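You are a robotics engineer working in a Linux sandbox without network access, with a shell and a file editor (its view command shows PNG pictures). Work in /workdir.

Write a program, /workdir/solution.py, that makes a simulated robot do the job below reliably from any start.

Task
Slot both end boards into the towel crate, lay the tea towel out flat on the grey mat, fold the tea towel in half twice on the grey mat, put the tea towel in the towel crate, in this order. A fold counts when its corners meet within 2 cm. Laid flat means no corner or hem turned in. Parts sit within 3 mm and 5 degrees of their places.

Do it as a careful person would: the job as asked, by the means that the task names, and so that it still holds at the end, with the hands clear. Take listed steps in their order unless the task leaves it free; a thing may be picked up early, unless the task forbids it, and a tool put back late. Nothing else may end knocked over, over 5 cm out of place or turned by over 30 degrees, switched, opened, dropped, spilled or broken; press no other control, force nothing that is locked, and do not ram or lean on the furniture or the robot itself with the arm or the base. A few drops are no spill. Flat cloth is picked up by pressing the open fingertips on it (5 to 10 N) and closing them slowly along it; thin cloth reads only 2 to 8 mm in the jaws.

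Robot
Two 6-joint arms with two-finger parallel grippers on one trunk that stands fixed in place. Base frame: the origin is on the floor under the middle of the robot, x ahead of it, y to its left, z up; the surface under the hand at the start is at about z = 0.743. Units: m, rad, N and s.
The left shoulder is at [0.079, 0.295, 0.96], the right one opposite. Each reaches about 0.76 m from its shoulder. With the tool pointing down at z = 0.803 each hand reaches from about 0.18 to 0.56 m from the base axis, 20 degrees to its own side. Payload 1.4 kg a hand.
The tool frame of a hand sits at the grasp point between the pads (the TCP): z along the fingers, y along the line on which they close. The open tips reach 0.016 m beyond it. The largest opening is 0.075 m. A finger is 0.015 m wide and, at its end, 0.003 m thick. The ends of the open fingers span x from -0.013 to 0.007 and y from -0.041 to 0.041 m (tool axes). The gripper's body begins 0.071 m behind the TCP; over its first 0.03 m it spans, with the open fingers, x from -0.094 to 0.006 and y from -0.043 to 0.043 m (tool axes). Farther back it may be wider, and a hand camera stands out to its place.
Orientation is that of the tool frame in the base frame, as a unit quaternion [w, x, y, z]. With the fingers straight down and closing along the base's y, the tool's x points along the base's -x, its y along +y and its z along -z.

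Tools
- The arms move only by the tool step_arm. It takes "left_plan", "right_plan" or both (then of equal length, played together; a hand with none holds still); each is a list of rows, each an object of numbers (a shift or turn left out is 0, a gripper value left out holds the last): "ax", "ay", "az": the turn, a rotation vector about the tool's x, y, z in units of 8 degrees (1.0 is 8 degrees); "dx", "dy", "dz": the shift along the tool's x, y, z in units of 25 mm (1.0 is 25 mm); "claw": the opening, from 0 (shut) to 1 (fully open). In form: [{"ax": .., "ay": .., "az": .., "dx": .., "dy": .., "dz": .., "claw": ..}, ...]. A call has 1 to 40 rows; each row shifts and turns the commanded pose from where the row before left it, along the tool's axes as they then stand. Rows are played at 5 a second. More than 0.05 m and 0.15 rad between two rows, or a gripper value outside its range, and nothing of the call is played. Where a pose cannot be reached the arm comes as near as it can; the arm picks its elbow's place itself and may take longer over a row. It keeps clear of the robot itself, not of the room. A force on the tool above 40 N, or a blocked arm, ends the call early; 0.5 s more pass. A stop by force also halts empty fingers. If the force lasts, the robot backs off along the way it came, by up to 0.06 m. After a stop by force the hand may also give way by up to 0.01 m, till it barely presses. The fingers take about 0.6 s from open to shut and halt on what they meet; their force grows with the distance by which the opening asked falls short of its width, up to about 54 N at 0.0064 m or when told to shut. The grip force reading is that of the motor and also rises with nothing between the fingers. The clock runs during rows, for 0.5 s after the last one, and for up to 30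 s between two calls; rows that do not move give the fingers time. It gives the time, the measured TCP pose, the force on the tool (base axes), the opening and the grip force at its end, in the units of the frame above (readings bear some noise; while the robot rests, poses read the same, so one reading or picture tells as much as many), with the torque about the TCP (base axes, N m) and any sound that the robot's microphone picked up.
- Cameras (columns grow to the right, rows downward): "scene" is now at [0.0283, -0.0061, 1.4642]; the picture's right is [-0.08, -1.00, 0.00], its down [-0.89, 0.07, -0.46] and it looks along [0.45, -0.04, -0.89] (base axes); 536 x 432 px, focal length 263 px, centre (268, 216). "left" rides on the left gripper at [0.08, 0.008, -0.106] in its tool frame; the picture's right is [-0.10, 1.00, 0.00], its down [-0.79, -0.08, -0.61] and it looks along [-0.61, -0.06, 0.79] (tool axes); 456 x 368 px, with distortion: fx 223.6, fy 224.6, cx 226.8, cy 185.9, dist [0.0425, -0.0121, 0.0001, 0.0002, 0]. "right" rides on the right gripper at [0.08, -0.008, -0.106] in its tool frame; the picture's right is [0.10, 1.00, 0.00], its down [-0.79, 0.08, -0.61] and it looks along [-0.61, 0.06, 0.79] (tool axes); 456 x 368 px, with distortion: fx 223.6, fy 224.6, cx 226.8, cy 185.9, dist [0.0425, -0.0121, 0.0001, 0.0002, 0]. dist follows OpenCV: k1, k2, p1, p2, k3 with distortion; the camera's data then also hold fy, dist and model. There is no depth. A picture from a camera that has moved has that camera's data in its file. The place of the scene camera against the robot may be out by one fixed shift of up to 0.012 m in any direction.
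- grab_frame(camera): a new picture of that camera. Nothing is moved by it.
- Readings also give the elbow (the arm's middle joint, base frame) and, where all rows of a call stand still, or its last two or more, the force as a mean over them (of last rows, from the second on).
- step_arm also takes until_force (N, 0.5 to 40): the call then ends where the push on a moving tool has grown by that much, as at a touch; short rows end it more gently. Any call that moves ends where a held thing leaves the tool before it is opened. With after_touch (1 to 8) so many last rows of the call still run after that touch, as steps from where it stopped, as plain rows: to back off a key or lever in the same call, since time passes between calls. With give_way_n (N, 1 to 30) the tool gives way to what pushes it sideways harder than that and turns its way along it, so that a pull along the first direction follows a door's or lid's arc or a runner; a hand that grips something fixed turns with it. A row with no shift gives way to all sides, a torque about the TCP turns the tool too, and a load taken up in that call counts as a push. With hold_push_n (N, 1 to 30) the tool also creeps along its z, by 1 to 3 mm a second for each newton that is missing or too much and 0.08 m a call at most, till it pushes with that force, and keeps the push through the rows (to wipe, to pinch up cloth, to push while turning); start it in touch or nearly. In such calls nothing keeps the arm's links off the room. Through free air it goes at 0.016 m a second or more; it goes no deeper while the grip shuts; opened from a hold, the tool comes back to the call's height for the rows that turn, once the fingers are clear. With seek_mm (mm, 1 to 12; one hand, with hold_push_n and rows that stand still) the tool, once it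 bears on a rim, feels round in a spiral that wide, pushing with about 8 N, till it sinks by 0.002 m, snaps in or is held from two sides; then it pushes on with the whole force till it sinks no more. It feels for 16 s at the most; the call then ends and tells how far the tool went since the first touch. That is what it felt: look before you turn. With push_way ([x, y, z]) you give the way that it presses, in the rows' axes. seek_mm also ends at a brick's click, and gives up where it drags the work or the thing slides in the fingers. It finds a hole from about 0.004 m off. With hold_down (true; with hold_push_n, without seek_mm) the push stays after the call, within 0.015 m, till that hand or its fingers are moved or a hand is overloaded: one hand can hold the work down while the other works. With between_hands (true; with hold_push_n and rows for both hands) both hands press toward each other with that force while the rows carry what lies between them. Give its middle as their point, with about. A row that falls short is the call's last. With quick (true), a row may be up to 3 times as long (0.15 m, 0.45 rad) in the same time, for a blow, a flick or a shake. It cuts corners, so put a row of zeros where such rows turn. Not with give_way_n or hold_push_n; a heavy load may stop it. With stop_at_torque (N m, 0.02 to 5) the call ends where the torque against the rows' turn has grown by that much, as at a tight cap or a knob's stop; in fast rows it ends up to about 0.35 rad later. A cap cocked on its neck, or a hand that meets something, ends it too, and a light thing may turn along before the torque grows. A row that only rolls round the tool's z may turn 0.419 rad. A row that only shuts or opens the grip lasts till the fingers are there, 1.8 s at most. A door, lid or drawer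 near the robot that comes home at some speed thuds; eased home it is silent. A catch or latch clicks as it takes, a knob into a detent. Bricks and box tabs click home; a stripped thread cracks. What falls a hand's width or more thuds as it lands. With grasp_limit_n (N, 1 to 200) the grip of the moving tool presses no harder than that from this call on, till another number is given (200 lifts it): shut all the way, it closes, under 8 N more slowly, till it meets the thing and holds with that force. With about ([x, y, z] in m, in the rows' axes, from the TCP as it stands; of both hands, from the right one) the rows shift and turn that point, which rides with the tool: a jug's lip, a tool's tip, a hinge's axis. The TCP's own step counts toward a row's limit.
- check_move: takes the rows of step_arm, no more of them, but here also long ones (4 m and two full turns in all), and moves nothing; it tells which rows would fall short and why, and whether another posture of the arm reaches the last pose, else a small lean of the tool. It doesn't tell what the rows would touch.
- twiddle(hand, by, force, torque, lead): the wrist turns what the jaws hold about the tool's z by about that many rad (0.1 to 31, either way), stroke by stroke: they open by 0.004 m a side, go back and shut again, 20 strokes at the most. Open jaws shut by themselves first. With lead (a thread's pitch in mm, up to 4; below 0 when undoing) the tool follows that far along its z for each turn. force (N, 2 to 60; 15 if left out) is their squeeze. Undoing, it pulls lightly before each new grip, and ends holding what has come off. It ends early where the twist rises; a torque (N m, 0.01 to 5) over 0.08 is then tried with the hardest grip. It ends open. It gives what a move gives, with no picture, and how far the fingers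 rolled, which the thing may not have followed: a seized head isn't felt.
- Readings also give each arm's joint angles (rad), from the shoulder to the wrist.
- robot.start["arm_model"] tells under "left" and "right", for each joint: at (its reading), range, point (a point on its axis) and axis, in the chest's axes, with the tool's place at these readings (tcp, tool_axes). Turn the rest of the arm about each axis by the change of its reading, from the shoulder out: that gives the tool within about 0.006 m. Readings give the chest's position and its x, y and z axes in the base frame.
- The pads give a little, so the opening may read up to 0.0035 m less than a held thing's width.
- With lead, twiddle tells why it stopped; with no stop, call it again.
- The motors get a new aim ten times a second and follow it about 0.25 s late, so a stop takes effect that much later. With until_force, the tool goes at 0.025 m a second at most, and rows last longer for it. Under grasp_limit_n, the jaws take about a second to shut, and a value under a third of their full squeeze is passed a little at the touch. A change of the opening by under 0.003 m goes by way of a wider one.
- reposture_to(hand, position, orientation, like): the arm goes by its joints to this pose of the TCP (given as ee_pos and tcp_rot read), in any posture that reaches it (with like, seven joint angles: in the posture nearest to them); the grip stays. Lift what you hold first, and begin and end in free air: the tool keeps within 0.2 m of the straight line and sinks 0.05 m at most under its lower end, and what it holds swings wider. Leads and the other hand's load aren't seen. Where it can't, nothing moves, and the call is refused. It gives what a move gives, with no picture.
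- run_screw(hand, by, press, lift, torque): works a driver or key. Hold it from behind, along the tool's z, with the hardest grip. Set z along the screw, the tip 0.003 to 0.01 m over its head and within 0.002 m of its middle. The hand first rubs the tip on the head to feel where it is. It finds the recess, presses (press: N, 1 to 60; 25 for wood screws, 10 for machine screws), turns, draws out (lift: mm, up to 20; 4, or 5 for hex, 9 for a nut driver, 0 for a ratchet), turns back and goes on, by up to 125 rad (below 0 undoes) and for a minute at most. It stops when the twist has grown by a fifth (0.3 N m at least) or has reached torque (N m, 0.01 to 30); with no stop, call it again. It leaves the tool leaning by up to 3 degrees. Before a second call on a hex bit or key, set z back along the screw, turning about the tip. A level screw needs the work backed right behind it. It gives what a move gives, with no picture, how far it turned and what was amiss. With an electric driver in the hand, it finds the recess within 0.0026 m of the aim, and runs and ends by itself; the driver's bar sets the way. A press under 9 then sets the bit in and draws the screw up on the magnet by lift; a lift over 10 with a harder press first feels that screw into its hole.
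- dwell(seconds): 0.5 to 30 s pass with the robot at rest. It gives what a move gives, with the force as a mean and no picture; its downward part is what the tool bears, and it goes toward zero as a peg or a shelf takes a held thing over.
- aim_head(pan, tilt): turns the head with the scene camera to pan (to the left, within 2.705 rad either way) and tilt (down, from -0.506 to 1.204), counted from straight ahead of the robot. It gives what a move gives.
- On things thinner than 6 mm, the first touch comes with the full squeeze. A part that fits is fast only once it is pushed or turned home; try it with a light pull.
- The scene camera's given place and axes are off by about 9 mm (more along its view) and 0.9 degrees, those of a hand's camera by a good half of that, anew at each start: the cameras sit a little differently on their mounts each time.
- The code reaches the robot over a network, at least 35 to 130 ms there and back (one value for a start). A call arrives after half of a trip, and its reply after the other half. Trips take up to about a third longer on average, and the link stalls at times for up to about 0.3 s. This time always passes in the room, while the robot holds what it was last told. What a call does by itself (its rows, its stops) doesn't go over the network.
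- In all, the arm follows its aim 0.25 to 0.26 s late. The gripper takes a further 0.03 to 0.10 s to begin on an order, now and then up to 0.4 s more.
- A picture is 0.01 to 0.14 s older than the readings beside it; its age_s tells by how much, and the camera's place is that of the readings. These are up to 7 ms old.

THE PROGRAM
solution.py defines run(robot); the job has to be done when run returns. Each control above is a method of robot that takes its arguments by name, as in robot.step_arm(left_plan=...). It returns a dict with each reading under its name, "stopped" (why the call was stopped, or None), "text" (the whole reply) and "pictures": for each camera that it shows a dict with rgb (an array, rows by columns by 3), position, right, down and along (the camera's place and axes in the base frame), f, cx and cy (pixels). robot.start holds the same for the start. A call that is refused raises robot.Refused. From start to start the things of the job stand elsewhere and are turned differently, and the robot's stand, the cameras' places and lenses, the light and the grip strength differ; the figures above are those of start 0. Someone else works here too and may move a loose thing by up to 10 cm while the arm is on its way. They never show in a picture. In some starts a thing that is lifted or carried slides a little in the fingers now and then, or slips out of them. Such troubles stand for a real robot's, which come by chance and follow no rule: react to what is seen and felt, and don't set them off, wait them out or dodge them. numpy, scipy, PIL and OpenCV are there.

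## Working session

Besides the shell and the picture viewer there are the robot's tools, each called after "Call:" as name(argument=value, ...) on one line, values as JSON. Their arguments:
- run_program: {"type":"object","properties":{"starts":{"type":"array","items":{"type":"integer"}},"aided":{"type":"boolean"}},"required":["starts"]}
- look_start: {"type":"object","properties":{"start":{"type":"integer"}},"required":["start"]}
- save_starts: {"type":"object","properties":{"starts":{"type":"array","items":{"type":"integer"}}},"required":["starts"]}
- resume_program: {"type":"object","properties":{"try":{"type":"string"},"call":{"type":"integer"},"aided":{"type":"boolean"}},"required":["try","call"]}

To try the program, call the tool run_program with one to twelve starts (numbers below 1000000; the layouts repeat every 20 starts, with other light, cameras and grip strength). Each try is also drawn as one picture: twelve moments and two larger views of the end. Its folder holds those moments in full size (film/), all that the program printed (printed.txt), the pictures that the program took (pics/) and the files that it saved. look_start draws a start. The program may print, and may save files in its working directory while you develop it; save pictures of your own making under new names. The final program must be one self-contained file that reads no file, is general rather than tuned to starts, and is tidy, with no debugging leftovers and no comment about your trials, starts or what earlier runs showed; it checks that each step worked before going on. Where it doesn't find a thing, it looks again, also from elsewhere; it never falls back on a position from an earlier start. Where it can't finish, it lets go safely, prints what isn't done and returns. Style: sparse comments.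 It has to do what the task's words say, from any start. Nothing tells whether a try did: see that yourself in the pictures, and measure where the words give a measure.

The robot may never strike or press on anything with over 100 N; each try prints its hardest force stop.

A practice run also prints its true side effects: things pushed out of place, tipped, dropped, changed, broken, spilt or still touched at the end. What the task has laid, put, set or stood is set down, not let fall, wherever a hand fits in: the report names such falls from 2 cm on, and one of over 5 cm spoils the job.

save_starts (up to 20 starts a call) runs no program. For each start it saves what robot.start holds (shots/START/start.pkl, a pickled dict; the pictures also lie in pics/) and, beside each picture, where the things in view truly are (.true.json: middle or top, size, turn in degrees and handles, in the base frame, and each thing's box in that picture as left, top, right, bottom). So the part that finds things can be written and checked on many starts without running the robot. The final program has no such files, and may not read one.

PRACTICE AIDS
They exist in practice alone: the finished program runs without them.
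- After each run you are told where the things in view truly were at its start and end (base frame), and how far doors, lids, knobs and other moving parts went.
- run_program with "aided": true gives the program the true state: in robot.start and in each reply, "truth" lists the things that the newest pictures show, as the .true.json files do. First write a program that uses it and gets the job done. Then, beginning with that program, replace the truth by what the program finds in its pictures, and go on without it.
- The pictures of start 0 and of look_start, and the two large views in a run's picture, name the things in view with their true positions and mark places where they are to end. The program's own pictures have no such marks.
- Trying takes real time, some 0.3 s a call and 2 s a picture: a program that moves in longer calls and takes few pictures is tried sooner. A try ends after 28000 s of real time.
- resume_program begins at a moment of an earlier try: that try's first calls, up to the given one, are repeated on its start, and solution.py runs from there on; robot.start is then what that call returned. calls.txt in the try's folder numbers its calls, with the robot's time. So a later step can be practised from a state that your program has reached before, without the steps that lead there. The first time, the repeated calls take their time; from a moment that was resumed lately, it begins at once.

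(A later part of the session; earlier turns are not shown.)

```bash
cd /workdir && cat src/e_boards.py
```

```text
# ---------------------------------------------------------------- the end boards

ON_ITS_FACE = turn((np.pi / 2, 0, 0))
HALF_TURN = pose((0, 0, 0), turn(np.pi * UP))
LEAD = BOARD / 2 * (1, 0, -1)
TRAIL = BOARD / 2 * (-1, 0, -1)
SEAT = CRATE[2] - PLANK


def whiteness(rgb):
    return np.maximum(rgb[..., 0] - 2.0 * np.ptp(rgb, axis=-1), 0)


def bright_bars(chart, allowed, width, count):
    """The middles and headings of the clearest white bars of a board's length and that width."""
    side = int(norm(chart.seen.shape))
    white = np.float32(np.minimum(whiteness(chart.rgb), 190) * chart.seen)
    long, wide = int(BOARD[0] / chart.step), int(width / chart.step)
    best, headings = np.zeros(white.shape, np.float32), np.zeros(white.shape)
    for degrees in np.arange(0, 180, 1.5 if wide < 10 else 5):
        warp = cv2.getRotationMatrix2D(np.float32(white.shape[::-1]) / 2, float(degrees), 1)
        warp[:, 2] += (side - np.array(white.shape[::-1])) / 2
        lines = cv2.blur(cv2.warpAffine(white, warp, (side, side)), (long, 1))
        beside = (np.roll(lines, wide // 2 + 3, 0) + np.roll(lines, -(wide // 2 + 3), 0)) / 2
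        score = cv2.erode(lines, np.ones(((wide - 2) * 3 // 4 | 1, 1))) - 0.8 * beside
        score = cv2.warpAffine(score, warp, white.shape[::-1], flags=cv2.WARP_INVERSE_MAP | cv2.INTER_LINEAR) * allowed
        headings[score > best] = np.radians(90 - degrees)
        best = np.maximum(best, score)
    for _ in range(count):
        cell = np.unravel_index(best.argmax(), best.shape)
        if best[cell] < 35:
            return
        middle, way = chart.points[cell], level(headings[cell])
        yield middle, headings[cell]
        offsets = chart.points - middle
        best[(np.abs(offsets @ way) < BOARD[0]) & (np.abs(offsets @ np.cross(UP, way)) < 0.012 + width)] = 0


def upright(frame):
    return abs(frame[2, 2]) > 0.9


def edge_grip(along, lean):
    """A hand on a board's top edge, in the board's frame; its camera is over the leading end."""
    return pose((along, 0, BOARD[2] / 2 - 0.009), downward(np.pi, lean, 0.0))


SLOTTING_GRIP = edge_grip(0.04, np.radians(28))
CARRYING_GRIPS = [edge_grip(along, lean) for along in (0.03, 0.0, -0.03) for lean in (0.15, 0.0, -0.2, 0.35, -0.4)]
FACE_GRIP = pose((-0.045, TIP - BOARD[1] / 2 - 0.002, 0), ON_ITS_FACE.T @ downward(np.pi))


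def in_slot(offsets, depths, roll):
    """A board in a slot's frame; offsets: along, and across at either end; depths: of its two lower corners."""
    along, lead, trail = offsets
    rotation = turn(UP * (lead - trail) / BOARD[0]) @ turn((0, (depths[0] - depths[1]) / BOARD[0], 0)) @ turn((roll, 0, 0))
    return pose((LEAD[0] + along, lead, -depths[0]) - rotation @ LEAD, rotation)


class Joiner:
    """Brings the boards from their rest by way of the mat into the slots of the crate."""

    STANDING = np.array([0.012, 0.008, 0.0002, 0.01, 0.001, 0.04])
    LYING = np.array([0.012, 0.006, 0.012, 0.08, 0.05, 0.05])
    IN_HAND = np.array([0.006, 0.001, 0.0002, 0.003, 0.003, 0.01])
    ROLL = 0.25

    def __init__(self, world):
        self.world, self.body = world, world.body
        self.part = self.hand = self.grip = self.offsets = None

    def likeness(self, view, fit, part):
        """How well a fitted board matches the picture, by its edges and by its colour."""
        frame = fit.frames[part]
        heights = np.full(5, 0.5) if self.world.within("crate", frame[:3, 3], CRATE[:2] / 2) and upright(frame) else np.linspace(-0.1, 0.42, 5)
        spots = np.array(list(itertools.product(np.linspace(-0.46, 0.46, 16), (0,), heights))) * BOARD
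        pixels = view.project(apply(frame, spots))
        rgb = sample(view.smooth, pixels)[sample(view.hidden, pixels, cv2.BORDER_CONSTANT, 1) == 0]
        pale = (np.ptp(rgb, axis=1) < 0.22 * rgb.max(1)) & (rgb.min(1) > 95) & (rgb[:, 0] < 1.12 * rgb[:, 1])
        return fit.share(part) * (pale.sum() / max(len(pale), 20)) ** 2

    def find(self):
        """Looks over the table; returns the boards that show."""
        world = self.world
        self.body.park()
        view = world.overview()
        for part in BOARDS:
            world.frames.pop(part, None)
        world.find_crate(view)
        guesses = [shifted(slot, UP * (BOARD[2] / 2 - SEAT)) for slot in self.slots()]
        for rotation, height, width in ((np.eye(3), BOARD[2], BOARD[1]), (ON_ITS_FACE, BOARD[1], BOARD[2])):
            chart = Chart(view, MAT_Z + height, world.frames["table"][:3, 3], TABLE[::-1], 0.002)
            allowed = world.within("table", view.on_level(chart.pixels, TABLE_Z), TABLE / 2 - 0.025)
            for middle, angle in bright_bars(chart, allowed, width, 5):
                if world.within("crate", middle, CRATE[:2] / 2):
                    middle = view.on_level(view.project(middle), TABLE_Z + PLANK + height)
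                guesses.append(pose(middle - UP * height / 2, turn(angle * UP) @ rotation))
        found = []
        for part in BOARDS:
            fits = []
            for guess in guesses:
                world.frames[part] = guess
                fit = world.refine(view, {part: self.STANDING if upright(guess) else self.LYING}, (3, 2, 1.5))
                if all(norm(apply(inverse(world.frames[other]), fit.frames[part][:3, 3]) / (5, 1, 2)) > 0.03 for other in found):
                    fits.append((self.likeness(view, fit, part), fit.frames[part]))
            note('  fits', [(round(float(a), 2), mm(f[:3, 3])) for a, f in fits if a > .15])
            likeness, world.frames[part] = max(fits, key=lambda option: option[0], default=(0, None))
            if likeness < 0.3:
                del world.frames[part]
                break
            found.append(part)
        return found

    def slots(self):
        """The frames of both slots at the crate's rim, the farther first, with y pointing out of the crate."""
        slots = [self.world.frames["crate"] @ pose((side * SLOT_X, 0, CRATE[2]), turn(-side * np.pi / 2 * UP)) for side in (-1, 1)]
        return sorted(slots, key=lambda slot: -slot[0, 3])

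    def seated(self, part, slot, within=0.008):
        ends = apply(inverse(slot) @ self.world.frames[part], [(side * BOARD[0] / 2, 0, 0) for side in (-1, 1)])
        return upright(self.world.frames[part]) and np.abs(np.abs(ends) - (BOARD[0] / 2, 0, SEAT - BOARD[2] / 2)).max() < within

    def sight(self, hand, loose, reaches):
        """Refits loose parts in a hand's camera, and sets them where they lie as seen from that hand."""
        world = self.world
        view = world.peek(hand)
        fit = world.refine(view, loose, reaches)
        note('  sight', {part: (fit.count(part), round(float(fit.share(part)), 2)) for part in loose}, truth_of('end board'), truth_of('towel crate')[:1])
        for part in loose:
            if fit.count(part) < 15 or fit.share(part) < 0.25:
                raise Failed(f"the {part} is not where it was expected")
        back = self.body.tool(hand) @ world.mount[hand] @ inverse(view.pose)
        world.frames.update({part: back @ fit.frames[part] for part in loose})

    def grip_for(self, hand, place, grips):
        """The roomiest of these grips on a board at that place, whichever way round the board is taken."""
        body, options = self.body, []
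        for flip, spin, grip in itertools.product((0, np.pi), (np.eye(4), HALF_TURN), grips):
            frame = place @ pose((0, 0, 0), turn((flip, 0, 0))) @ spin
            tools = [shifted(frame @ grip, UP * rise) for rise in (0, 0.06)]
            if tools[0][2, 2] < -0.5:
                room = min(min(body.room(hand, tool) - 0.03, 10 * body.off_trunk(hand, tool, 0.016), 0.1) for tool in tools)
                options.append((room * (2 + SIDE[hand] * frame[1, 0]), frame, grip))
        room, frame, grip = max(options, key=lambda option: option[0], default=(-1, None, None))
        return (frame, grip) if room > 0 else None

    def take(self, hand, part, frame, grip):
        self.world.frames[part] = frame
        self.body.travel({hand: shifted(frame @ grip, UP * 0.06)}, width=0.05)
        self.sight(hand, {part: self.STANDING if upright(frame) else self.LYING}, (16, 8, 4, 2))
        self.clasp(hand, part, grip, UP, 0.03 if upright(frame) else OPENING)

    def clasp(self, hand, part, grip, back, width):
        body, frame = self.body, self.world.frames[part]
        goal = shifted(frame @ grip, -body.astray(hand))
        width += np.clip(2 * body.off_trunk(hand, goal, width) - 0.004, -0.015, 0)
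        body.jaws({hand: width})
        body.move(hand, shifted(goal, back * 0.035), speed=0.05)
        body.move(hand, goal, speed=0.05)
        body.step({hand: [(goal, share * width) for share in (0.75, 0.5, 0.3, 0, 0)]})
        note('took', hand, body.width(hand), mm((body.tool(hand) - frame @ grip)[:3, 3]))
        if body.width(hand) < 0.003:
            raise Failed(f"the {hand} hand has missed the {part}")
        self.part, self.hand = part, hand
        self.grip = shifted(grip, ((inverse(frame) @ body.tool(hand)) - grip)[:3, 3] * (1 - np.abs(grip[:3, 1])))

    def held(self):
        if self.body.width(self.hand) < 0.003:
            raise Failed(f"the {self.part} has slipped out of the hand")
        self.world.frames[self.part] = self.body.tool(self.hand) @ inverse(self.grip)
        return self.world.frames[self.part]

    def bring(self, *frames, speed=0.15):
        foot = apply(inverse(self.grip), (LEAD + TRAIL) / 2)
        self.body.move(self.hand, *(self.body.in_reach(self.hand, frame @ self.grip, foot) for frame in frames), speed=speed)
        return self.held()

    def carry(self, goal):
        arm = self.body.arms[self.hand]
        start, end = (pose(at(frame[:3, 3], max(frame[2, 3], 0.862)), frame[:3, :3]) for frame in (self.held(), goal))
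        self.bring(start, speed=0.08)
        between = [arm.forward(joints) @ inverse(self.grip) for joints in np.linspace(arm.joints(start @ self.grip), arm.joints(end @ self.grip), 7)]
        return self.bring(*(pose(at(frame[:3, 3], end[2, 3]), frame[:3, :3]) for frame in between[1:-1]), end, goal)

    def release(self, hand, back=UP):
        body = self.body
        here = body.tool(hand)
        body.step({hand: [(here, None)] + [(here, body.width(hand) + more) for more in (0, 0.0025, 0.0055, 0.0055, 0.013, 0.023)]})
        if hand == self.hand:
            self.hand = None
        body.move(hand, body.in_reach(hand, shifted(here, back * 0.05)), speed=0.08)

    def hand_over(self):
        """Tilts a board that is held across its face, so that the other hand can take it by its edge."""
        giver, taker = self.hand, OTHER[self.hand]
        offered = pose((0.42, 0.0, 0.88), downward(0.0, np.pi / 4, -SIDE[giver] * np.pi / 2))
        frame, grip = self.grip_for(taker, self.carry(offered @ inverse(self.grip)), [edge_grip(0.04, 0.0)]) or (None, None)
        if frame is None:
            raise Failed(f"the {self.part} cannot be handed over")
        self.world.frames[self.part] = frame
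        self.body.travel({taker: shifted(frame @ grip, 0.08 * frame[:3, 2])})
        self.clasp(taker, self.part, grip, frame[:3, 2], 0.04)
        self.release(giver, -offered[:3, 2])
        self.body.park([giver])

    def spot(self):
        """Where a board on the mat is within reach of either hand."""
        return pose(at(self.world.frames["mat"][:3, 3] + (-0.08, 0.08, 0), MAT_Z + BOARD[2] / 2), turn(2.2 * UP))

    def set_down(self):
        body, hand = self.body, self.hand
        lying = pose((0, 0, (BOARD[1] - BOARD[2]) / 2), ON_ITS_FACE) if body.width(hand) > 0.03 else np.eye(4)
        goal = max((self.spot() @ spin @ lying for spin in (np.eye(4), HALF_TURN)), key=lambda frame: body.room(hand, frame @ self.grip))
        self.carry(shifted(goal, UP * 0.015))
        self.bring(shifted(goal, -UP * body.sink(hand, 2)), speed=0.03)
        note('stood', mm((self.held() - goal)[:3, 3]), body.force(hand), truth_of('end board'))
        self.release(hand)

    def ease(self, slot, wanted, depths, roll, steps=1, until=None):
        """Presses the board toward these depths and works it sideways to the wanted offsets, or till a corner has dropped in."""
        for _ in range(steps):
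            ends = apply(inverse(slot) @ self.held(), [LEAD, TRAIL])
            error = np.nan_to_num(np.array(wanted, float) / 1000 - (ends[0, 0] - LEAD[0], *ends[:, 1]))
            if steps > 1 and (np.abs(error).max() < 0.0008 or until is not None and ends[until, 2] < -0.0065):
                break
            self.offsets += error.clip(-0.0025, 0.0025) if steps > 1 else error
            self.bring(slot @ in_slot(self.offsets, np.array(depths) / 1000, roll), speed=0.03)
        ends = apply(inverse(slot) @ self.held(), [LEAD, TRAIL])
        note('  ease', wanted, depths, _, mm(self.offsets), mm([ends[0, 0] - LEAD[0], *ends[:, 1]]), mm(-ends[:, 2]), [t for t in truth_of('end board') if norm(np.array(t[0]) / 1000 - slot[:3, 3]) < .1], truth_of('towel crate')[:1])
        return ends

    def feel_in(self, slot, sweep):
        """Leans the board onto one lower edge and wipes first its leading corner, then the trailing one, into the slots."""
        self.ease(slot, (-3.5, sweep + 1, sweep + 3), (-14, -38), self.ROLL)
        self.ease(slot, (-3.5, sweep + 1, sweep + 3), (-7, -35), self.ROLL)
        self.ease(slot, (-3.5, sweep + 1, sweep + 3), (17, -13), self.ROLL)
        self.ease(slot, (-3.5, -sweep, sweep + 3), (17, -13), self.ROLL, 6, until=0)
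        self.ease(slot, (sweep, None, sweep + 3), (17, -13), self.ROLL, 4)
        self.ease(slot, (None, None, None), (17, 17), self.ROLL)
        self.ease(slot, (None, None, -sweep), (17, 17), self.ROLL, 8, until=1)
        self.offsets[0] -= 0.003
        if self.ease(slot, (None, 0, 0), (30, 30), 0.0)[:, 2].max() > -0.012:
            return False
        home = 1000 * (SEAT + self.body.sink(self.hand, 10))
        self.offsets /= 2
        ends = self.ease(slot, (None, None, None), (home, home), 0.0)
        return ends[:, 2].max() < 0.01 - SEAT and np.abs(ends[:, 1]).max() < 0.009

    def insert(self, number):
        body, hand = self.body, self.hand
        hover = in_slot((0, -0.022, -0.022), (-0.02, -0.02), self.ROLL)
        self.carry(self.slots()[number] @ hover)
        for sweep in (1.5, 2.5, 4):
            self.held()
            self.sight(hand, {self.part: self.IN_HAND, "crate": 0.008 * World.SLIDING}, (12, 6, 3, 2))
            self.grip = inverse(self.world.frames[self.part]) @ body.tool(hand)
            note('  grip', mm(10 * (self.grip - SLOTTING_GRIP)[:3, 3]), np.degrees(turn_vector(self.grip[:3, :3] @ SLOTTING_GRIP[:3, :3].T)), mm(body.astray(hand)))
            slot = self.slots()[number]
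            ends = apply(inverse(slot) @ body.aim(hand) @ inverse(self.grip), [LEAD, TRAIL])
            self.offsets = np.array([ends[0, 0] - LEAD[0], *ends[:, 1]])
            if self.feel_in(slot, sweep):
                return self.release(hand)
            self.bring(slot @ in_slot(self.offsets, (-0.015, -0.015), 0), slot @ hover, speed=0.05)
        raise Failed(f"the {self.part} does not find its slots")

    def advance(self):
        """Does the next thing that is due; True once both boards sit in the crate."""
        parts, slots = self.find(), self.slots()
        free = [number for number, slot in enumerate(slots) if not any(self.seated(part, slot) for part in parts)]
        loose = [part for part in parts if not any(self.seated(part, slot) for slot in slots)]
        note('boards', [mm(self.world.frames[part][:3, 3]) for part in parts], free, truth_of('end board'))
        if not free:
            return True
        if not loose:
            raise Failed("no loose board is to be seen")
        part = min(loose, key=lambda part: self.world.frames[part][1, 3] - self.world.frames[part][0, 3])
        place = self.world.frames[part]
        hold = self.grip_for("right", place, [SLOTTING_GRIP])
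        if hold:
            self.take("right", part, *hold)
            self.insert(free[0])
            return False
        for hand in HANDS:
            grips = [grip for grip in CARRYING_GRIPS if self.grip_for(hand, self.spot(), [grip])]
            hold = self.grip_for(hand, place, grips if upright(place) else [FACE_GRIP])
            if hold:
                self.take(hand, part, *hold)
                if not upright(place):
                    self.hand_over()
                self.set_down()
                return False
        raise Failed(f"the {part} is out of reach")

    def put_down(self):
        if self.hand and self.body.width(self.hand) > 0.003:
            self.body.park([OTHER[self.hand]])
            self.set_down()
        self.hand = None
```

```bash
cd /workdir && cat src/e_outline.py src/f_cloth.py
```

```text
# ---------------------------------------------------------------- seeing the towel

CLOTH_Z = MAT_Z + 0.002
STRIPE = 0.0375


class Corner:
    """A corner of the towel's outline, with the way along its middle into the cloth."""

    def __init__(self, point, inward, quality):
        self.point, self.inward, self.quality = point, inward, quality


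class Outline:
    """The towel in a chart: its area, its rim and those corners at which two hems meet."""

    def __init__(self, chart):
        self.chart, rgb = chart, chart.rgb
        red = reddish(rgb) & chart.seen
        warmth = rgb[..., 0] / (rgb[..., 2] + 1)
        light = ((rgb[..., 0] > 145) & (warmth > 0.87) | (rgb[..., 0] > 70) & (warmth > 1.02)) & ~wooden(rgb)
        mask = (red | light) & chart.seen & morph(red, cv2.MORPH_DILATE, 0.034 / chart.step)
        mask = ndimage.binary_fill_holes(morph(mask, cv2.MORPH_CLOSE, 0.005 / chart.step))
        labels, count = ndimage.label(morph(mask, cv2.MORPH_OPEN, 1))
        stripes = ndimage.sum(red, labels, np.arange(count + 1)) * chart.step ** 2
        self.mask = (labels > 0) & (stripes > max(1e-4, 0.05 * stripes[1:].max(initial=0)))[labels]
        self.points = chart.points[self.mask]
        self.area = len(self.points) * chart.step ** 2
        self.clear = ~morph(np.pad(~chart.seen[1:-1, 1:-1], 1, constant_values=True), cv2.MORPH_DILATE, 3)
        self.loops = [loop[:, 0, ::-1] for loop in cv2.findContours(self.mask.astype(np.uint8), cv2.RETR_EXTERNAL, cv2.CHAIN_APPROX_NONE)[0]]
        self.rim = chart.point(np.concatenate([np.zeros((0, 2)), *(loop[self.clear[tuple(loop.T)]] for loop in self.loops)]))
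        self.redness = np.log((rgb[..., 0] + 4) / (rgb[..., 1] + 4))
        self.corners = [corner for loop in self.loops for corner in self.corners_of(loop)]

    def weave(self, point, radius):
        """The direction of the stripes round a point, times four, as a complex number that is 1 long where they agree."""
        offsets = (self.points - point)[:, :2]
        near = np.linalg.norm(offsets, axis=1) < radius
        if near.sum() < 20:
            return 0j
        redness = self.redness[self.mask][near]
        angles = np.linspace(0, np.pi, 24, endpoint=False)
        waves = np.exp(2j * np.pi / STRIPE * offsets[near] @ np.array([np.cos(angles), np.sin(angles)]))
        power = np.abs((redness - redness.mean()) @ waves) ** 4 + 1e-12
        return power @ np.exp(4j * angles) / power.sum()

    def edge(self, point, inward, reach=0.04):
        """The rim near a point, as met by one who comes along inward."""
        offsets = self.points - point
        near = (np.abs(offsets @ np.cross(UP, inward)) < 0.012) & (np.abs(offsets @ inward) < reach)
        if not near.any():
            raise Failed("the towel is no longer where it was seen")
        return Corner(point + inward * (offsets[near] @ inward).min(), inward, 0.0)

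    def corners_of(self, loop):
        points = ndimage.gaussian_filter1d(self.chart.point(loop), 1.0, axis=0, mode="wrap")
        run = np.r_[0, np.cumsum(np.linalg.norm(np.diff(points, axis=0), axis=1))]
        even = np.searchsorted(run, np.arange(0, run[-1], 0.002))
        points, clear = points[even], self.clear[tuple(loop[even].T)]
        if len(points) < 60:
            return
        ahead, behind = np.roll(points, -12, 0) - points, points - np.roll(points, 12, 0)
        bend = -np.arctan2(np.cross(behind, ahead)[:, 2], (behind * ahead).sum(1)) * np.sign(cv2.contourArea(np.float32(loop[:, ::-1]), True))
        for index in np.nonzero((bend > 0.9) & (bend == ndimage.maximum_filter1d(bend, 21, mode="wrap")))[0]:
            if not clear[np.arange(index - 14, index + 15) % len(points)].all():
                continue
            sides = [(index + way * np.arange(4, 22)) % len(points) for way in (1, -1)]
            sides = [points[side[clear[side]]] for side in sides]
            ways = [np.linalg.svd(side - side.mean(0))[2][0] for side in sides]
            ways = [way * np.sign(way @ (side[-1] - side[0])) for way, side in zip(ways, sides)]
            if abs(ways[0] @ ways[1]) > 0.5:
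                continue
            along = np.linalg.lstsq(np.c_[ways[0], -ways[1]], sides[1].mean(0) - sides[0].mean(0), rcond=None)[0][0]
            tip, inward = sides[0].mean(0) + along * ways[0], unit(ways[0] + ways[1])
            weave = self.weave(tip + 0.035 * inward, 0.048)
            twist = abs(np.angle(-weave * np.exp(-4j * heading(inward)))) / 4
            faults = np.array([ways[0] @ ways[1] / 0.35, twist / 0.2, norm(tip - points[index]) / 0.012, max(0.45 - abs(weave), 0) / 0.3])
            quality = float(np.exp(-faults @ faults))
            if quality > 0.1:
                yield Corner(tip, inward, quality)


class Sheet:
    """An outline taken as a rectangle: its corners in turn, the first two on a long side."""

    def __init__(self, outline):
        self.outline, self.centre, self.corners = outline, outline.points.mean(0), []
        box = cv2.boxPoints(cv2.minAreaRect(np.float32(outline.points[:, :2])))
        box = np.roll(box, int(norm(box[1] - box[0]) < norm(box[2] - box[1])), 0)
        for before, point, after in zip(np.roll(box, 1, 0), box, np.roll(box, -1, 0)):
            inward = at(unit(unit(before - point) + unit(after - point)), 0)
            outmost = Corner(outline.points[(outline.points @ inward).argmin()], inward, 0.0)
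            found = [corner for corner in outline.corners if corner.inward @ inward > 0.8 and norm(corner.point - outmost.point) < 0.04]
            self.corners.append(max([outmost, *found], key=lambda corner: corner.quality))
        self.sides = list(zip(self.corners, self.corners[1:] + self.corners[:1]))
        self.lengths = np.array([norm(a.point - b.point) for a, b in self.sides]).reshape(2, 2)
        self.share = outline.area / TOWEL.prod()
        self.square = min(corner.quality for corner in self.corners)


# ---------------------------------------------------------------- handling cloth

PINCH = np.array([0.0, 0.0, TIP])
V = dict(fall=0.05, rskim=0.0, layers=4, rtaut=0.0, width=0.042, margin=0.008, inset=0.012, kind=0, push=11.0, sweep=0.03, edge=0.006, tilt=0.2, hover=0.0022, spush=4, far=0.075, splay=0.9, scoop=0.062, lead=0.56, held=0.008, apex=0.85, slant=0.35, rim=0.014, taut=0.006, plough=0.003, sides=(-1, 1), skim=0.07, drag=0.04, nip=0.028, over=1, crease=0.045, shake=0, order=0, press=6)


def tips_at(point, rotation):
    return pose(point - rotation @ PINCH, rotation)


def laying(way, *stops):
    """The offsets by which hanging cloth is laid along way; a stop is how far back and how high the hands are."""
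    return [UP * rise - way * back for a, b in zip(stops, stops[1:]) for back, rise in np.linspace(a, b, 4)]


def skimming(way, depth, skim, drag=0.0, fall=0.05):
    """Laying in which the hem of cloth that hangs that deep skims the ground first, so that it trails."""
    touch = depth - 0.03
    return laying(way, (drag + touch + 0.01 + skim, touch + fall), (drag + touch + 0.01, touch), (drag + 0.02, 0.025), (0.0, 0.018))


def conveying(holds, middle, across, span):
    """The holds, moved so that the line between their marks gets that middle and heading, and set that far apart."""
    left, right = (at(holds[hand].mark.point, 0) for hand in HANDS)
    motion = pose(at(middle, 0), turn(UP * wrap(across - heading(left - right)))) @ pose(-(left + right) / 2)
    slack = span - norm(holds["left"].point - holds["right"].point)
    return {hand: hold.moved(shifted(motion, SIDE[hand] * slack / 2 * level(across))) for hand, hold in holds.items()}


class Hold:
    """A pinch that ends at point: one finger comes in along inward, or both evenly. It is aimed by mark, a point of the rim."""

    push = 11.0

    def __init__(self, point, inward, width, mark=None, cost=0.0, even=False):
        self.point, self.inward, self.width, self.mark, self.cost = at(point, MAT_Z), inward, width, mark, cost
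        self.even, self.sides, self.rotation, self.balls = even, (-1, 1), None, None

    def moved(self, motion):
        hold = Hold(self.point, motion[:3, :3] @ self.inward, self.width, even=self.even)
        hold.point, hold.rotation, hold.sides = apply(motion, self.point), motion[:3, :3] @ self.rotation, self.sides
        return hold

    def tilted(self, angle):
        return turn(angle * np.cross(self.inward, UP)) @ self.rotation

    def tilt(self, opened):
        return 0.0

    def awkward(self, outward, lean):
        return (lean - 0.1) ** 2

    def pose(self, opened=1.0, rise=0.0, outward=0.0):
        rotation = self.tilted(self.tilt(opened))
        lift = rise + np.abs(rotation[2, :2]) @ (0.007, opened * self.width / 2)
        return tips_at(self.point - self.inward * (outward + (0 if self.even else opened * self.width / 2)) + UP * lift, rotation)


class Scoop(Hold):
    """A pinch of all layers at an edge: the outer finger slides in on the ground, and the hand tilts to keep it there."""

    def __init__(self, mark, layers):
        super().__init__(mark.point + V['scoop'] * mark.inward, mark.inward, V['scoop'] + 0.008, mark)
        self.pile, self.push = V['hover'] * layers, V['spush']

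    def tilt(self, opened):
        return min(self.pile / (opened * self.width + 1e-6), V['tilt'])

    def awkward(self, outward, lean):
        return 5 * lean ** 2 + 4 * max(self.inward @ outward - 0.3, 0)


class Hands:
    """What the two hands can do with cloth."""

    def __init__(self, world):
        self.world, self.body = world, world.body

    def tip(self, hand):
        return apply(self.body.tool(hand), PINCH)

    def holds(self, hand):
        return self.body.grips(hand)

    def outline(self):
        return Outline(Chart(self.world.overview(), CLOTH_Z, self.world.frames["table"][:3, 3] - (0.04, 0, 0), (0.78, 1.2), 0.002))

    def close_up(self, hand, point):
        return Outline(Chart(self.world.peek(hand), CLOTH_Z, point, 0.22, 0.001))

    def inspect(self, points, height=0.19):
        """Pictures from straight above these points."""
        body, tools = self.body, {}
        for hand, point in points.items():
            rotations = [downward(body.arms[hand].bearing(point) + roll, -0.42) for roll in np.linspace(-1.8, 1.8, 13)]
            options = [pose(at(point, MAT_Z + height) - rotation @ self.world.mount[hand][:3, 3], rotation) for rotation in rotations]
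            tools[hand] = max(options, key=lambda tool: min(body.room(hand, tool), 10 * body.off_trunk(hand, tool, OPENING), 0.2) - 0.1 * SIDE[hand] * tool[1, 2])
        body.travel({hand: body.in_reach(hand, tool) for hand, tool in tools.items()}, width=OPENING)
        return {hand: self.world.peek(hand) for hand in points}

    def eased(self, hand, tool):
        """A pose with the fingertips where they are, turned and leaned till the arm can take it."""
        point = apply(tool, PINCH)
        roll = wrap(heading(-tool[:3, 0]) - self.body.arms[hand].bearing(point))
        for limit in (2.1, 1.9, 1.7, 1.4):
            turned = tips_at(point, turn(UP * (np.clip(roll, -limit, limit) - roll)) @ tool[:3, :3])
            if abs(self.body.arms[hand].joints(turned)[5]) < 1.9:
                break
        return self.body.in_reach(hand, turned, PINCH)

    def spaced(self, tools):
        """Reachable poses with the fingertips where they are, the hands leaning apart as far as they must."""
        options, points = [], {hand: apply(tool, PINCH) for hand, tool in tools.items()}
        for lean in np.arange(0, min(1.0, 0.01 + 6 * min(max(point[2] - MAT_Z, 0) for point in points.values())), 0.12):
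            poses = {}
            for hand, point in points.items():
                swing = np.cross(unit(points.get(OTHER[hand], point) - point), UP)
                poses[hand] = self.eased(hand, tips_at(point, turn(lean * swing) @ tools[hand][:3, :3]))
            options.append((self.body.between_arms({hand: [tool] for hand, tool in poses.items()}), poses))
            if len(tools) < 2 or options[-1][0] > 0.022:
                break
        return max(options, key=lambda option: option[0])[1]

    def paths(self, stops):
        stops = [self.spaced(tools) for tools in stops]
        return {hand: [tools[hand] for tools in stops] for hand in stops[0]}

    def posed(self, hand, holds):
        """The ways in which the hand can take these holds."""
        arm, drift, able = self.body.arms[hand], self.body.drift[hand], []
        for hold, side, lean in itertools.product(holds, (-1, 1), np.radians(range(-20, 41, 5))):
            option = copy.copy(hold)
            option.sides, option.rotation = (side,), downward(heading(hold.inward) + side * np.pi / 2, lean)
            if side not in hold.sides or arm.room(option.pose()) < 0:
                continue
            told = drift.told(option.pose())
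            reach = min(arm.room(shifted(told, UP * 0.04)), arm.room(drift.told(option.pose(0, 0.02))))
            if reach < 0.04:
                continue
            room = min(arm.off_trunk(shifted(told, -UP * 0.015), hold.width), self.world.off_things(option.pose(), hold.width))
            if room > 0.004:
                option.balls = arm.balls(option.pose(0.5), hold.width)
                option.cost += 30 * max(0.02 - room, 0) + 2 * max(0.15 - reach, 0) + 0.03 * arm.joints(told)[5] ** 2
                option.cost += hold.awkward(level(arm.bearing(hold.point)), lean)
                able.append(option)
        return able

    def choose(self, holds):
        """The cheapest hold for each hand that keeps the arms apart, and the cost; None if there is none."""
        able = {hand: options if options and options[0].balls is not None else self.posed(hand, options) for hand, options in holds.items()}
        if not all(able.values()):
            return None, np.inf
        balls = [np.array([hold.balls for hold in able[hand]] if hand in able else
                          [self.body.arms[hand].balls(self.body.tool(hand), self.body.width(hand))]) for hand in HANDS]
        left, right = (np.array([hold.cost for hold in able[hand]] if hand in able else [0.0]) for hand in HANDS)
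        room = apart(balls[0][:, None], balls[1][None])
        cost = np.where(room > 0.012, left[:, None] + right[None] + 30 * np.maximum(0.03 - room, 0), np.inf)
        best = dict(zip(HANDS, np.unravel_index(cost.argmin(), cost.shape)))
        return ({hand: able[hand][best[hand]] for hand in able} if np.isfinite(cost.min()) else None), cost.min()

    def chosen(self, holds):
        holds, _ = self.choose(holds)
        if holds is None:
            raise Failed("the towel is out of reach")
        return holds

    def aim(self, hand, hold):
        """Sets a hold right by a look from close by."""
        outline, mark = self.close_up(hand, hold.point), hold.mark
        corners = [corner for corner in outline.corners if norm(corner.point - mark.point) < 0.025 and corner.inward @ mark.inward > 0.8]
        if mark.quality > 0 and corners:
            shift = corners[0].point - mark.point
        elif outline.clear[tuple(np.int32(outline.chart.cell(mark.point)))]:
            shift = mark.inward * max((outline.edge(mark.point, mark.inward, 0.03).point - mark.point) @ mark.inward, -0.012)
        else:
            shift = np.zeros(3)
        hold.point, hold.mark = hold.point + shift, Corner(mark.point + shift, mark.inward, mark.quality)

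    def approach(self, holds):
        """Brings the fingertips just over their holds; returns by how much each hand's command must be set off."""
        body = self.body
        above = self.spaced({hand: hold.pose(rise=0.05) for hand, hold in holds.items()})
        if all(gap(body.tool(hand), above[hand])[0] < 0.07 and gap(body.tool(hand), above[hand])[1] < 0.4 for hand in holds):
            body.follow({hand: [tool] for hand, tool in above.items()}, width=OPENING)
        else:
            body.travel(above, width=OPENING)
        for hand, hold in holds.items():
            if hold.mark:
                self.aim(hand, hold)
        body.follow({hand: [hold.pose(rise=0.02)] for hand, hold in holds.items()}, 0.07, width={hand: hold.width for hand, hold in holds.items()})
        return {hand: -0.7 * body.astray(hand) for hand in holds}

    def pinch(self, holds, tries=3):
        """Presses the open fingertips on the cloth, shuts them and lifts a little; a hand that gets none tries wider."""
        body, tracks = self.body, {}
        for hand, offset in self.approach(holds).items():
            hold, sink = holds[hand], body.sink(hand, holds[hand].push)
            steps = [(1, rise) for rise in (0.008, 0, -sink / 2, -sink, -sink, -sink)]
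            steps += [(share, -sink) for share in (*np.linspace(1, 0, 11)[1:], 0)] + [(0, rise) for rise in (-sink / 2, 0.005, 0.02)]
            tracks[hand] = [(shifted(hold.pose(share, rise), offset), share * hold.width) for share, rise in steps]
        body.step(tracks)
        note('pinch', {h: (mm(v.point[:2]), round(np.degrees(heading(v.inward))), round(v.width, 3), round(float(v.mark.quality), 2), nearest_corner(self.world, v.mark.point), body.width(h)) for h, v in holds.items()})
        missed = {hand: hold for hand, hold in holds.items() if body.width(hand) < 0.0013}
        if missed and tries > 1:
            body.jaws(dict.fromkeys(missed, 0.04))
            for hold in missed.values():
                wider = min(0.012, OPENING - hold.width)
                hold.point = hold.point + hold.inward * wider * (not hold.even) + hold.mark.inward * 0.003
                hold.width += wider
            self.pinch(missed, tries - 1)
        self.check(holds)

    def gather(self, hand, hold):
        """Slides the outer finger in while the inner one stands: the command must run ahead of the soft arm for that."""
        body = self.body
        offset, low = self.approach({hand: hold})[hand], -body.sink(hand, hold.push)

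        def play(*steps):
            body.step({hand: [(shifted(hold.pose(opened, rise, -lead), offset), opened * hold.width) for opened, rise, lead in steps]})
            behind = (apply(hold.pose(steps[-1][0]), PINCH) - self.tip(hand)) @ hold.inward
            note('gather', np.round(steps[-1], 3), 'behind', mm(behind), mm(self.tip(hand)[2]), body.width(hand), body.force(hand))
            return behind

        lead = -0.003
        behind = start = play(*((1, rise, lead) for rise in (0.008, 0, low, low)))
        while behind > min(start - 0.002, 0.002) and lead < 0.04:
            lead += 0.004
            behind = play((1, low, lead))
        for stage in np.linspace(0.92, 0.3, 9).reshape(3, 3):
            lead += 0.7 * play(*((opened, low, lead) for opened in stage))
        play((0.2, low, 0.8 * lead), (0.1, low, 0.6 * lead), (0, low, 0.4 * lead), (0, low, 0.4 * lead), (0, 0.005, 0.008), (0, 0.02, 0.008))
        self.check([hand])

    def scoop(self, hand, hold):
        """Takes up all layers at an edge: where one stays on the ground, the rest is put back and it is tried again."""
        body = self.body
        for _ in range(4):
            self.gather(hand, hold)
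            body.move(hand, self.eased(hand, hold.pose(0, 0.035, -0.01)), speed=0.08)
            outline = self.close_up(hand, hold.mark.point)
            offsets = (outline.chart.points - hold.mark.point) @ np.array([hold.inward, np.cross(UP, hold.inward)]).T
            place = (np.abs(offsets - (0.009, 0)) < (0.007, 0.015)).all(-1) & outline.chart.seen
            note('scooped', place.sum(), (place & outline.mask).sum())
            if (place & outline.mask).sum() < 0.3 * place.sum():
                return
            body.step({hand: [(hold.pose(*step), step[0] * hold.width) for step in
                              ((0, 0.03, 0.012), (0, 0.01, 0.02), (0, 0.004, 0.025), (0.4, 0.004, 0.025), (0.4, 0.004, 0.035), (0.4, 0.03, 0.035))]})
        raise Failed("a layer of the towel stays behind")

    def check(self, hands):
        for hand in hands:
            if not self.holds(hand):
                raise Failed(f"the {hand} hand holds no cloth")

    def carry(self, lines, rotations, speed=0.18):
        """Leads the fingertips through lists of points while the hands turn evenly to their rotations."""
        body, stops = self.body, list(zip(*lines.values()))
        turns = {hand: (body.aim(hand), pose((0, 0, 0), rotations[hand])) for hand in lines}
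        body.follow(self.paths([{hand: tips_at(np.array(point), blend(*turns[hand], count / len(stops))[:3, :3]) for hand, point in zip(lines, points)}
                                for count, points in enumerate(stops, 1)]), speed=speed)
        self.check(lines)

    def span(self):
        return norm(self.tip("left") - self.tip("right"))

    def swing(self, ends, rotations, speed=0.18):
        """Carries cloth to these points, rising before it travels, without stretching it between the hands."""
        starts = {hand: self.tip(hand) for hand in ends}
        first, last = (sum(points.values()) / len(points) for points in (starts, ends))
        lines = {}
        for hand in ends:
            a, b = starts[hand] - first, ends[hand] - last
            lines[hand] = [first + (last - first) * share ** np.array([1.5, 1.5, 1])
                           + np.interp(share, (0, 1), (norm(a), norm(b))) * level(heading(a) + share * wrap(heading(b) - heading(a)))
                           for share in np.linspace(0, 1, 8)[1:]]
        self.carry(lines, rotations, speed)

    def lay(self, goals, line):
        rotations = {hand: goal.rotation for hand, goal in goals.items()}
        self.swing({hand: goal.point + line[0] + UP * 0.02 for hand, goal in goals.items()}, rotations)
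        dev_look(self.world, 'hanging')
        self.carry({hand: goal.point + line for hand, goal in goals.items()}, rotations, 0.12)

    def tauten(self, step=0.012):
        """Draws the hands apart till the cloth between them is taut; returns its span."""
        body, way = self.body, unit(self.tip("left") - self.tip("right"))
        for _ in range(20):
            body.step({hand: [(shifted(body.aim(hand), SIDE[hand] * step * way), None)] for hand in HANDS})
            self.check(HANDS)
            lag = (body.astray("right") - body.astray("left")) @ way
            if lag > 0.011 or self.span() > norm(TOWEL):
                break
        body.step({hand: [(shifted(body.aim(hand), -SIDE[hand] * (lag / 2 + 0.004) * way), None)] for hand in HANDS})
        note('taut', lag, self.span())
        return self.span()

    def rise(self, hands, by=0.06):
        body = self.body
        body.follow(self.paths([{hand: shifted(body.aim(hand), UP * by) for hand in hands}]), speed=0.12)

    def let_go(self, hands):
        self.body.jaws(dict.fromkeys(hands, 0.045))
        self.rise(hands)

    def unpinch(self, holds):
        """Sets pinched corners down and draws their pleats out again."""
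        tracks = {}
        for hand, hold in holds.items():
            low = -self.body.sink(hand, V['press'])
            steps = [(0, 0.01, -0.006), (0, 0.003, -0.014), (0, low / 2, -0.016), (0, low, -0.016), (0, low, -0.016)]
            steps += [(share, low, -0.016) for share in np.linspace(0, 1, 6)[1:]]
            steps += [(1, low, outward) for outward in (-0.008, 0, 0.008, 0.016, 0.016)] + [(1, 0.005, 0.016), (1, 0.02, 0.016)]
            tracks[hand] = [(hold.pose(*step), step[0] * hold.width) for step in steps]
        self.body.step(tracks)
        self.rise(holds, 0.045)

    def leave_crease(self, holds, way, sweep, pile=0.0):
        """Sets a pinched crease down and tips it over along way."""
        steps = [(0.008, 0, None), (0.004, 0, None), (0.004, 0, 0.012), (0.004, 0, 0.024), (0.006, 0, 0.024)]
        steps += [(0.009, sweep * share, None) for share in (0.33, 0.67, 1, 1)] + [(0.03, sweep, None)]
        self.body.step({hand: [(self.eased(hand, shifted(hold.pose(0, rise + pile), way * on)), width) for rise, on, width in steps]
                        for hand, hold in holds.items()})
        self.rise(holds, 0.045)

    def unroll(self, holds, pile):
        """Sets turned-over hems down on their goals and ploughs their pleats open with the rear finger."""
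        body, tracks = self.body, {}
        for hand, hold in holds.items():
            rear = -np.sign(hold.rotation[:, 1] @ hold.inward) * np.array([0, 0.5, 0])
            depth = norm(hold.point - hold.mark.point)
            steps = [(0.004, 0, 0), (0, 0, 0), (0, 0, 0.012), (0, 0, 0.024), (0.001, 0, 0.048), (V['plough'], 0, 0.07), (V['plough'], 0, 0.07), (V['plough'], 0, 0.07)]
            steps += [(V['plough'], on, 0.07) for on in (*np.linspace(0.005, depth - 0.01, 9), depth - 0.01)] + [(0.025, depth - 0.01, 0.07), (0.05, depth - 0.03, 0.07)]
            tracks[hand] = []
            for rise, on, width in steps:
                finger = PINCH + rear * width
                tool = pose(hold.goal + UP * (pile + rise) + on * hold.inward - hold.rotation @ finger, hold.rotation)
                tracks[hand].append((shifted(body.in_reach(hand, tool, finger), -0.7 * body.astray(hand)), width))
        body.step(tracks)

    def stroke(self, hand, corner, shift, ground):
        """Draws the uppermost layer at a corner along by shift, with the fingertips resting lightly on it."""
        body = self.body
        ways = [level(heading(corner.inward) + turned) for turned in np.arange(4) * np.pi / 4]
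        hold = self.chosen({hand: [Hold(corner.point + 0.04 * corner.inward, way, 0.015, even=True) for way in ways]})[hand]
        hold.point[2] = ground
        offset, low = self.approach({hand: hold})[hand], -body.sink(hand, 2)
        body.step({hand: [(shifted(hold.pose(1, rise), offset), None) for rise in (0.008, 0, low, low)]})
        start, way = self.tip(hand), unit(shift)
        lead = missing = norm(shift)
        while missing > 0.002 and lead < norm(shift) + 0.03:
            body.move(hand, shifted(hold.pose(1, low), offset + lead * way), speed=0.03)
            missing = norm(shift) - (self.tip(hand) - start) @ way
            lead += max(missing, 0.004)
        here = body.tool(hand)
        note('stroke', mm(shift[:2]), mm(self.tip(hand) - start), mm(lead), body.force(hand))
        body.step({hand: [(pose(here[:3, 3] + UP * rise, hold.rotation), None) for rise in (low, 0.01, 0.025)]})
        self.rise([hand], 0.04)
```

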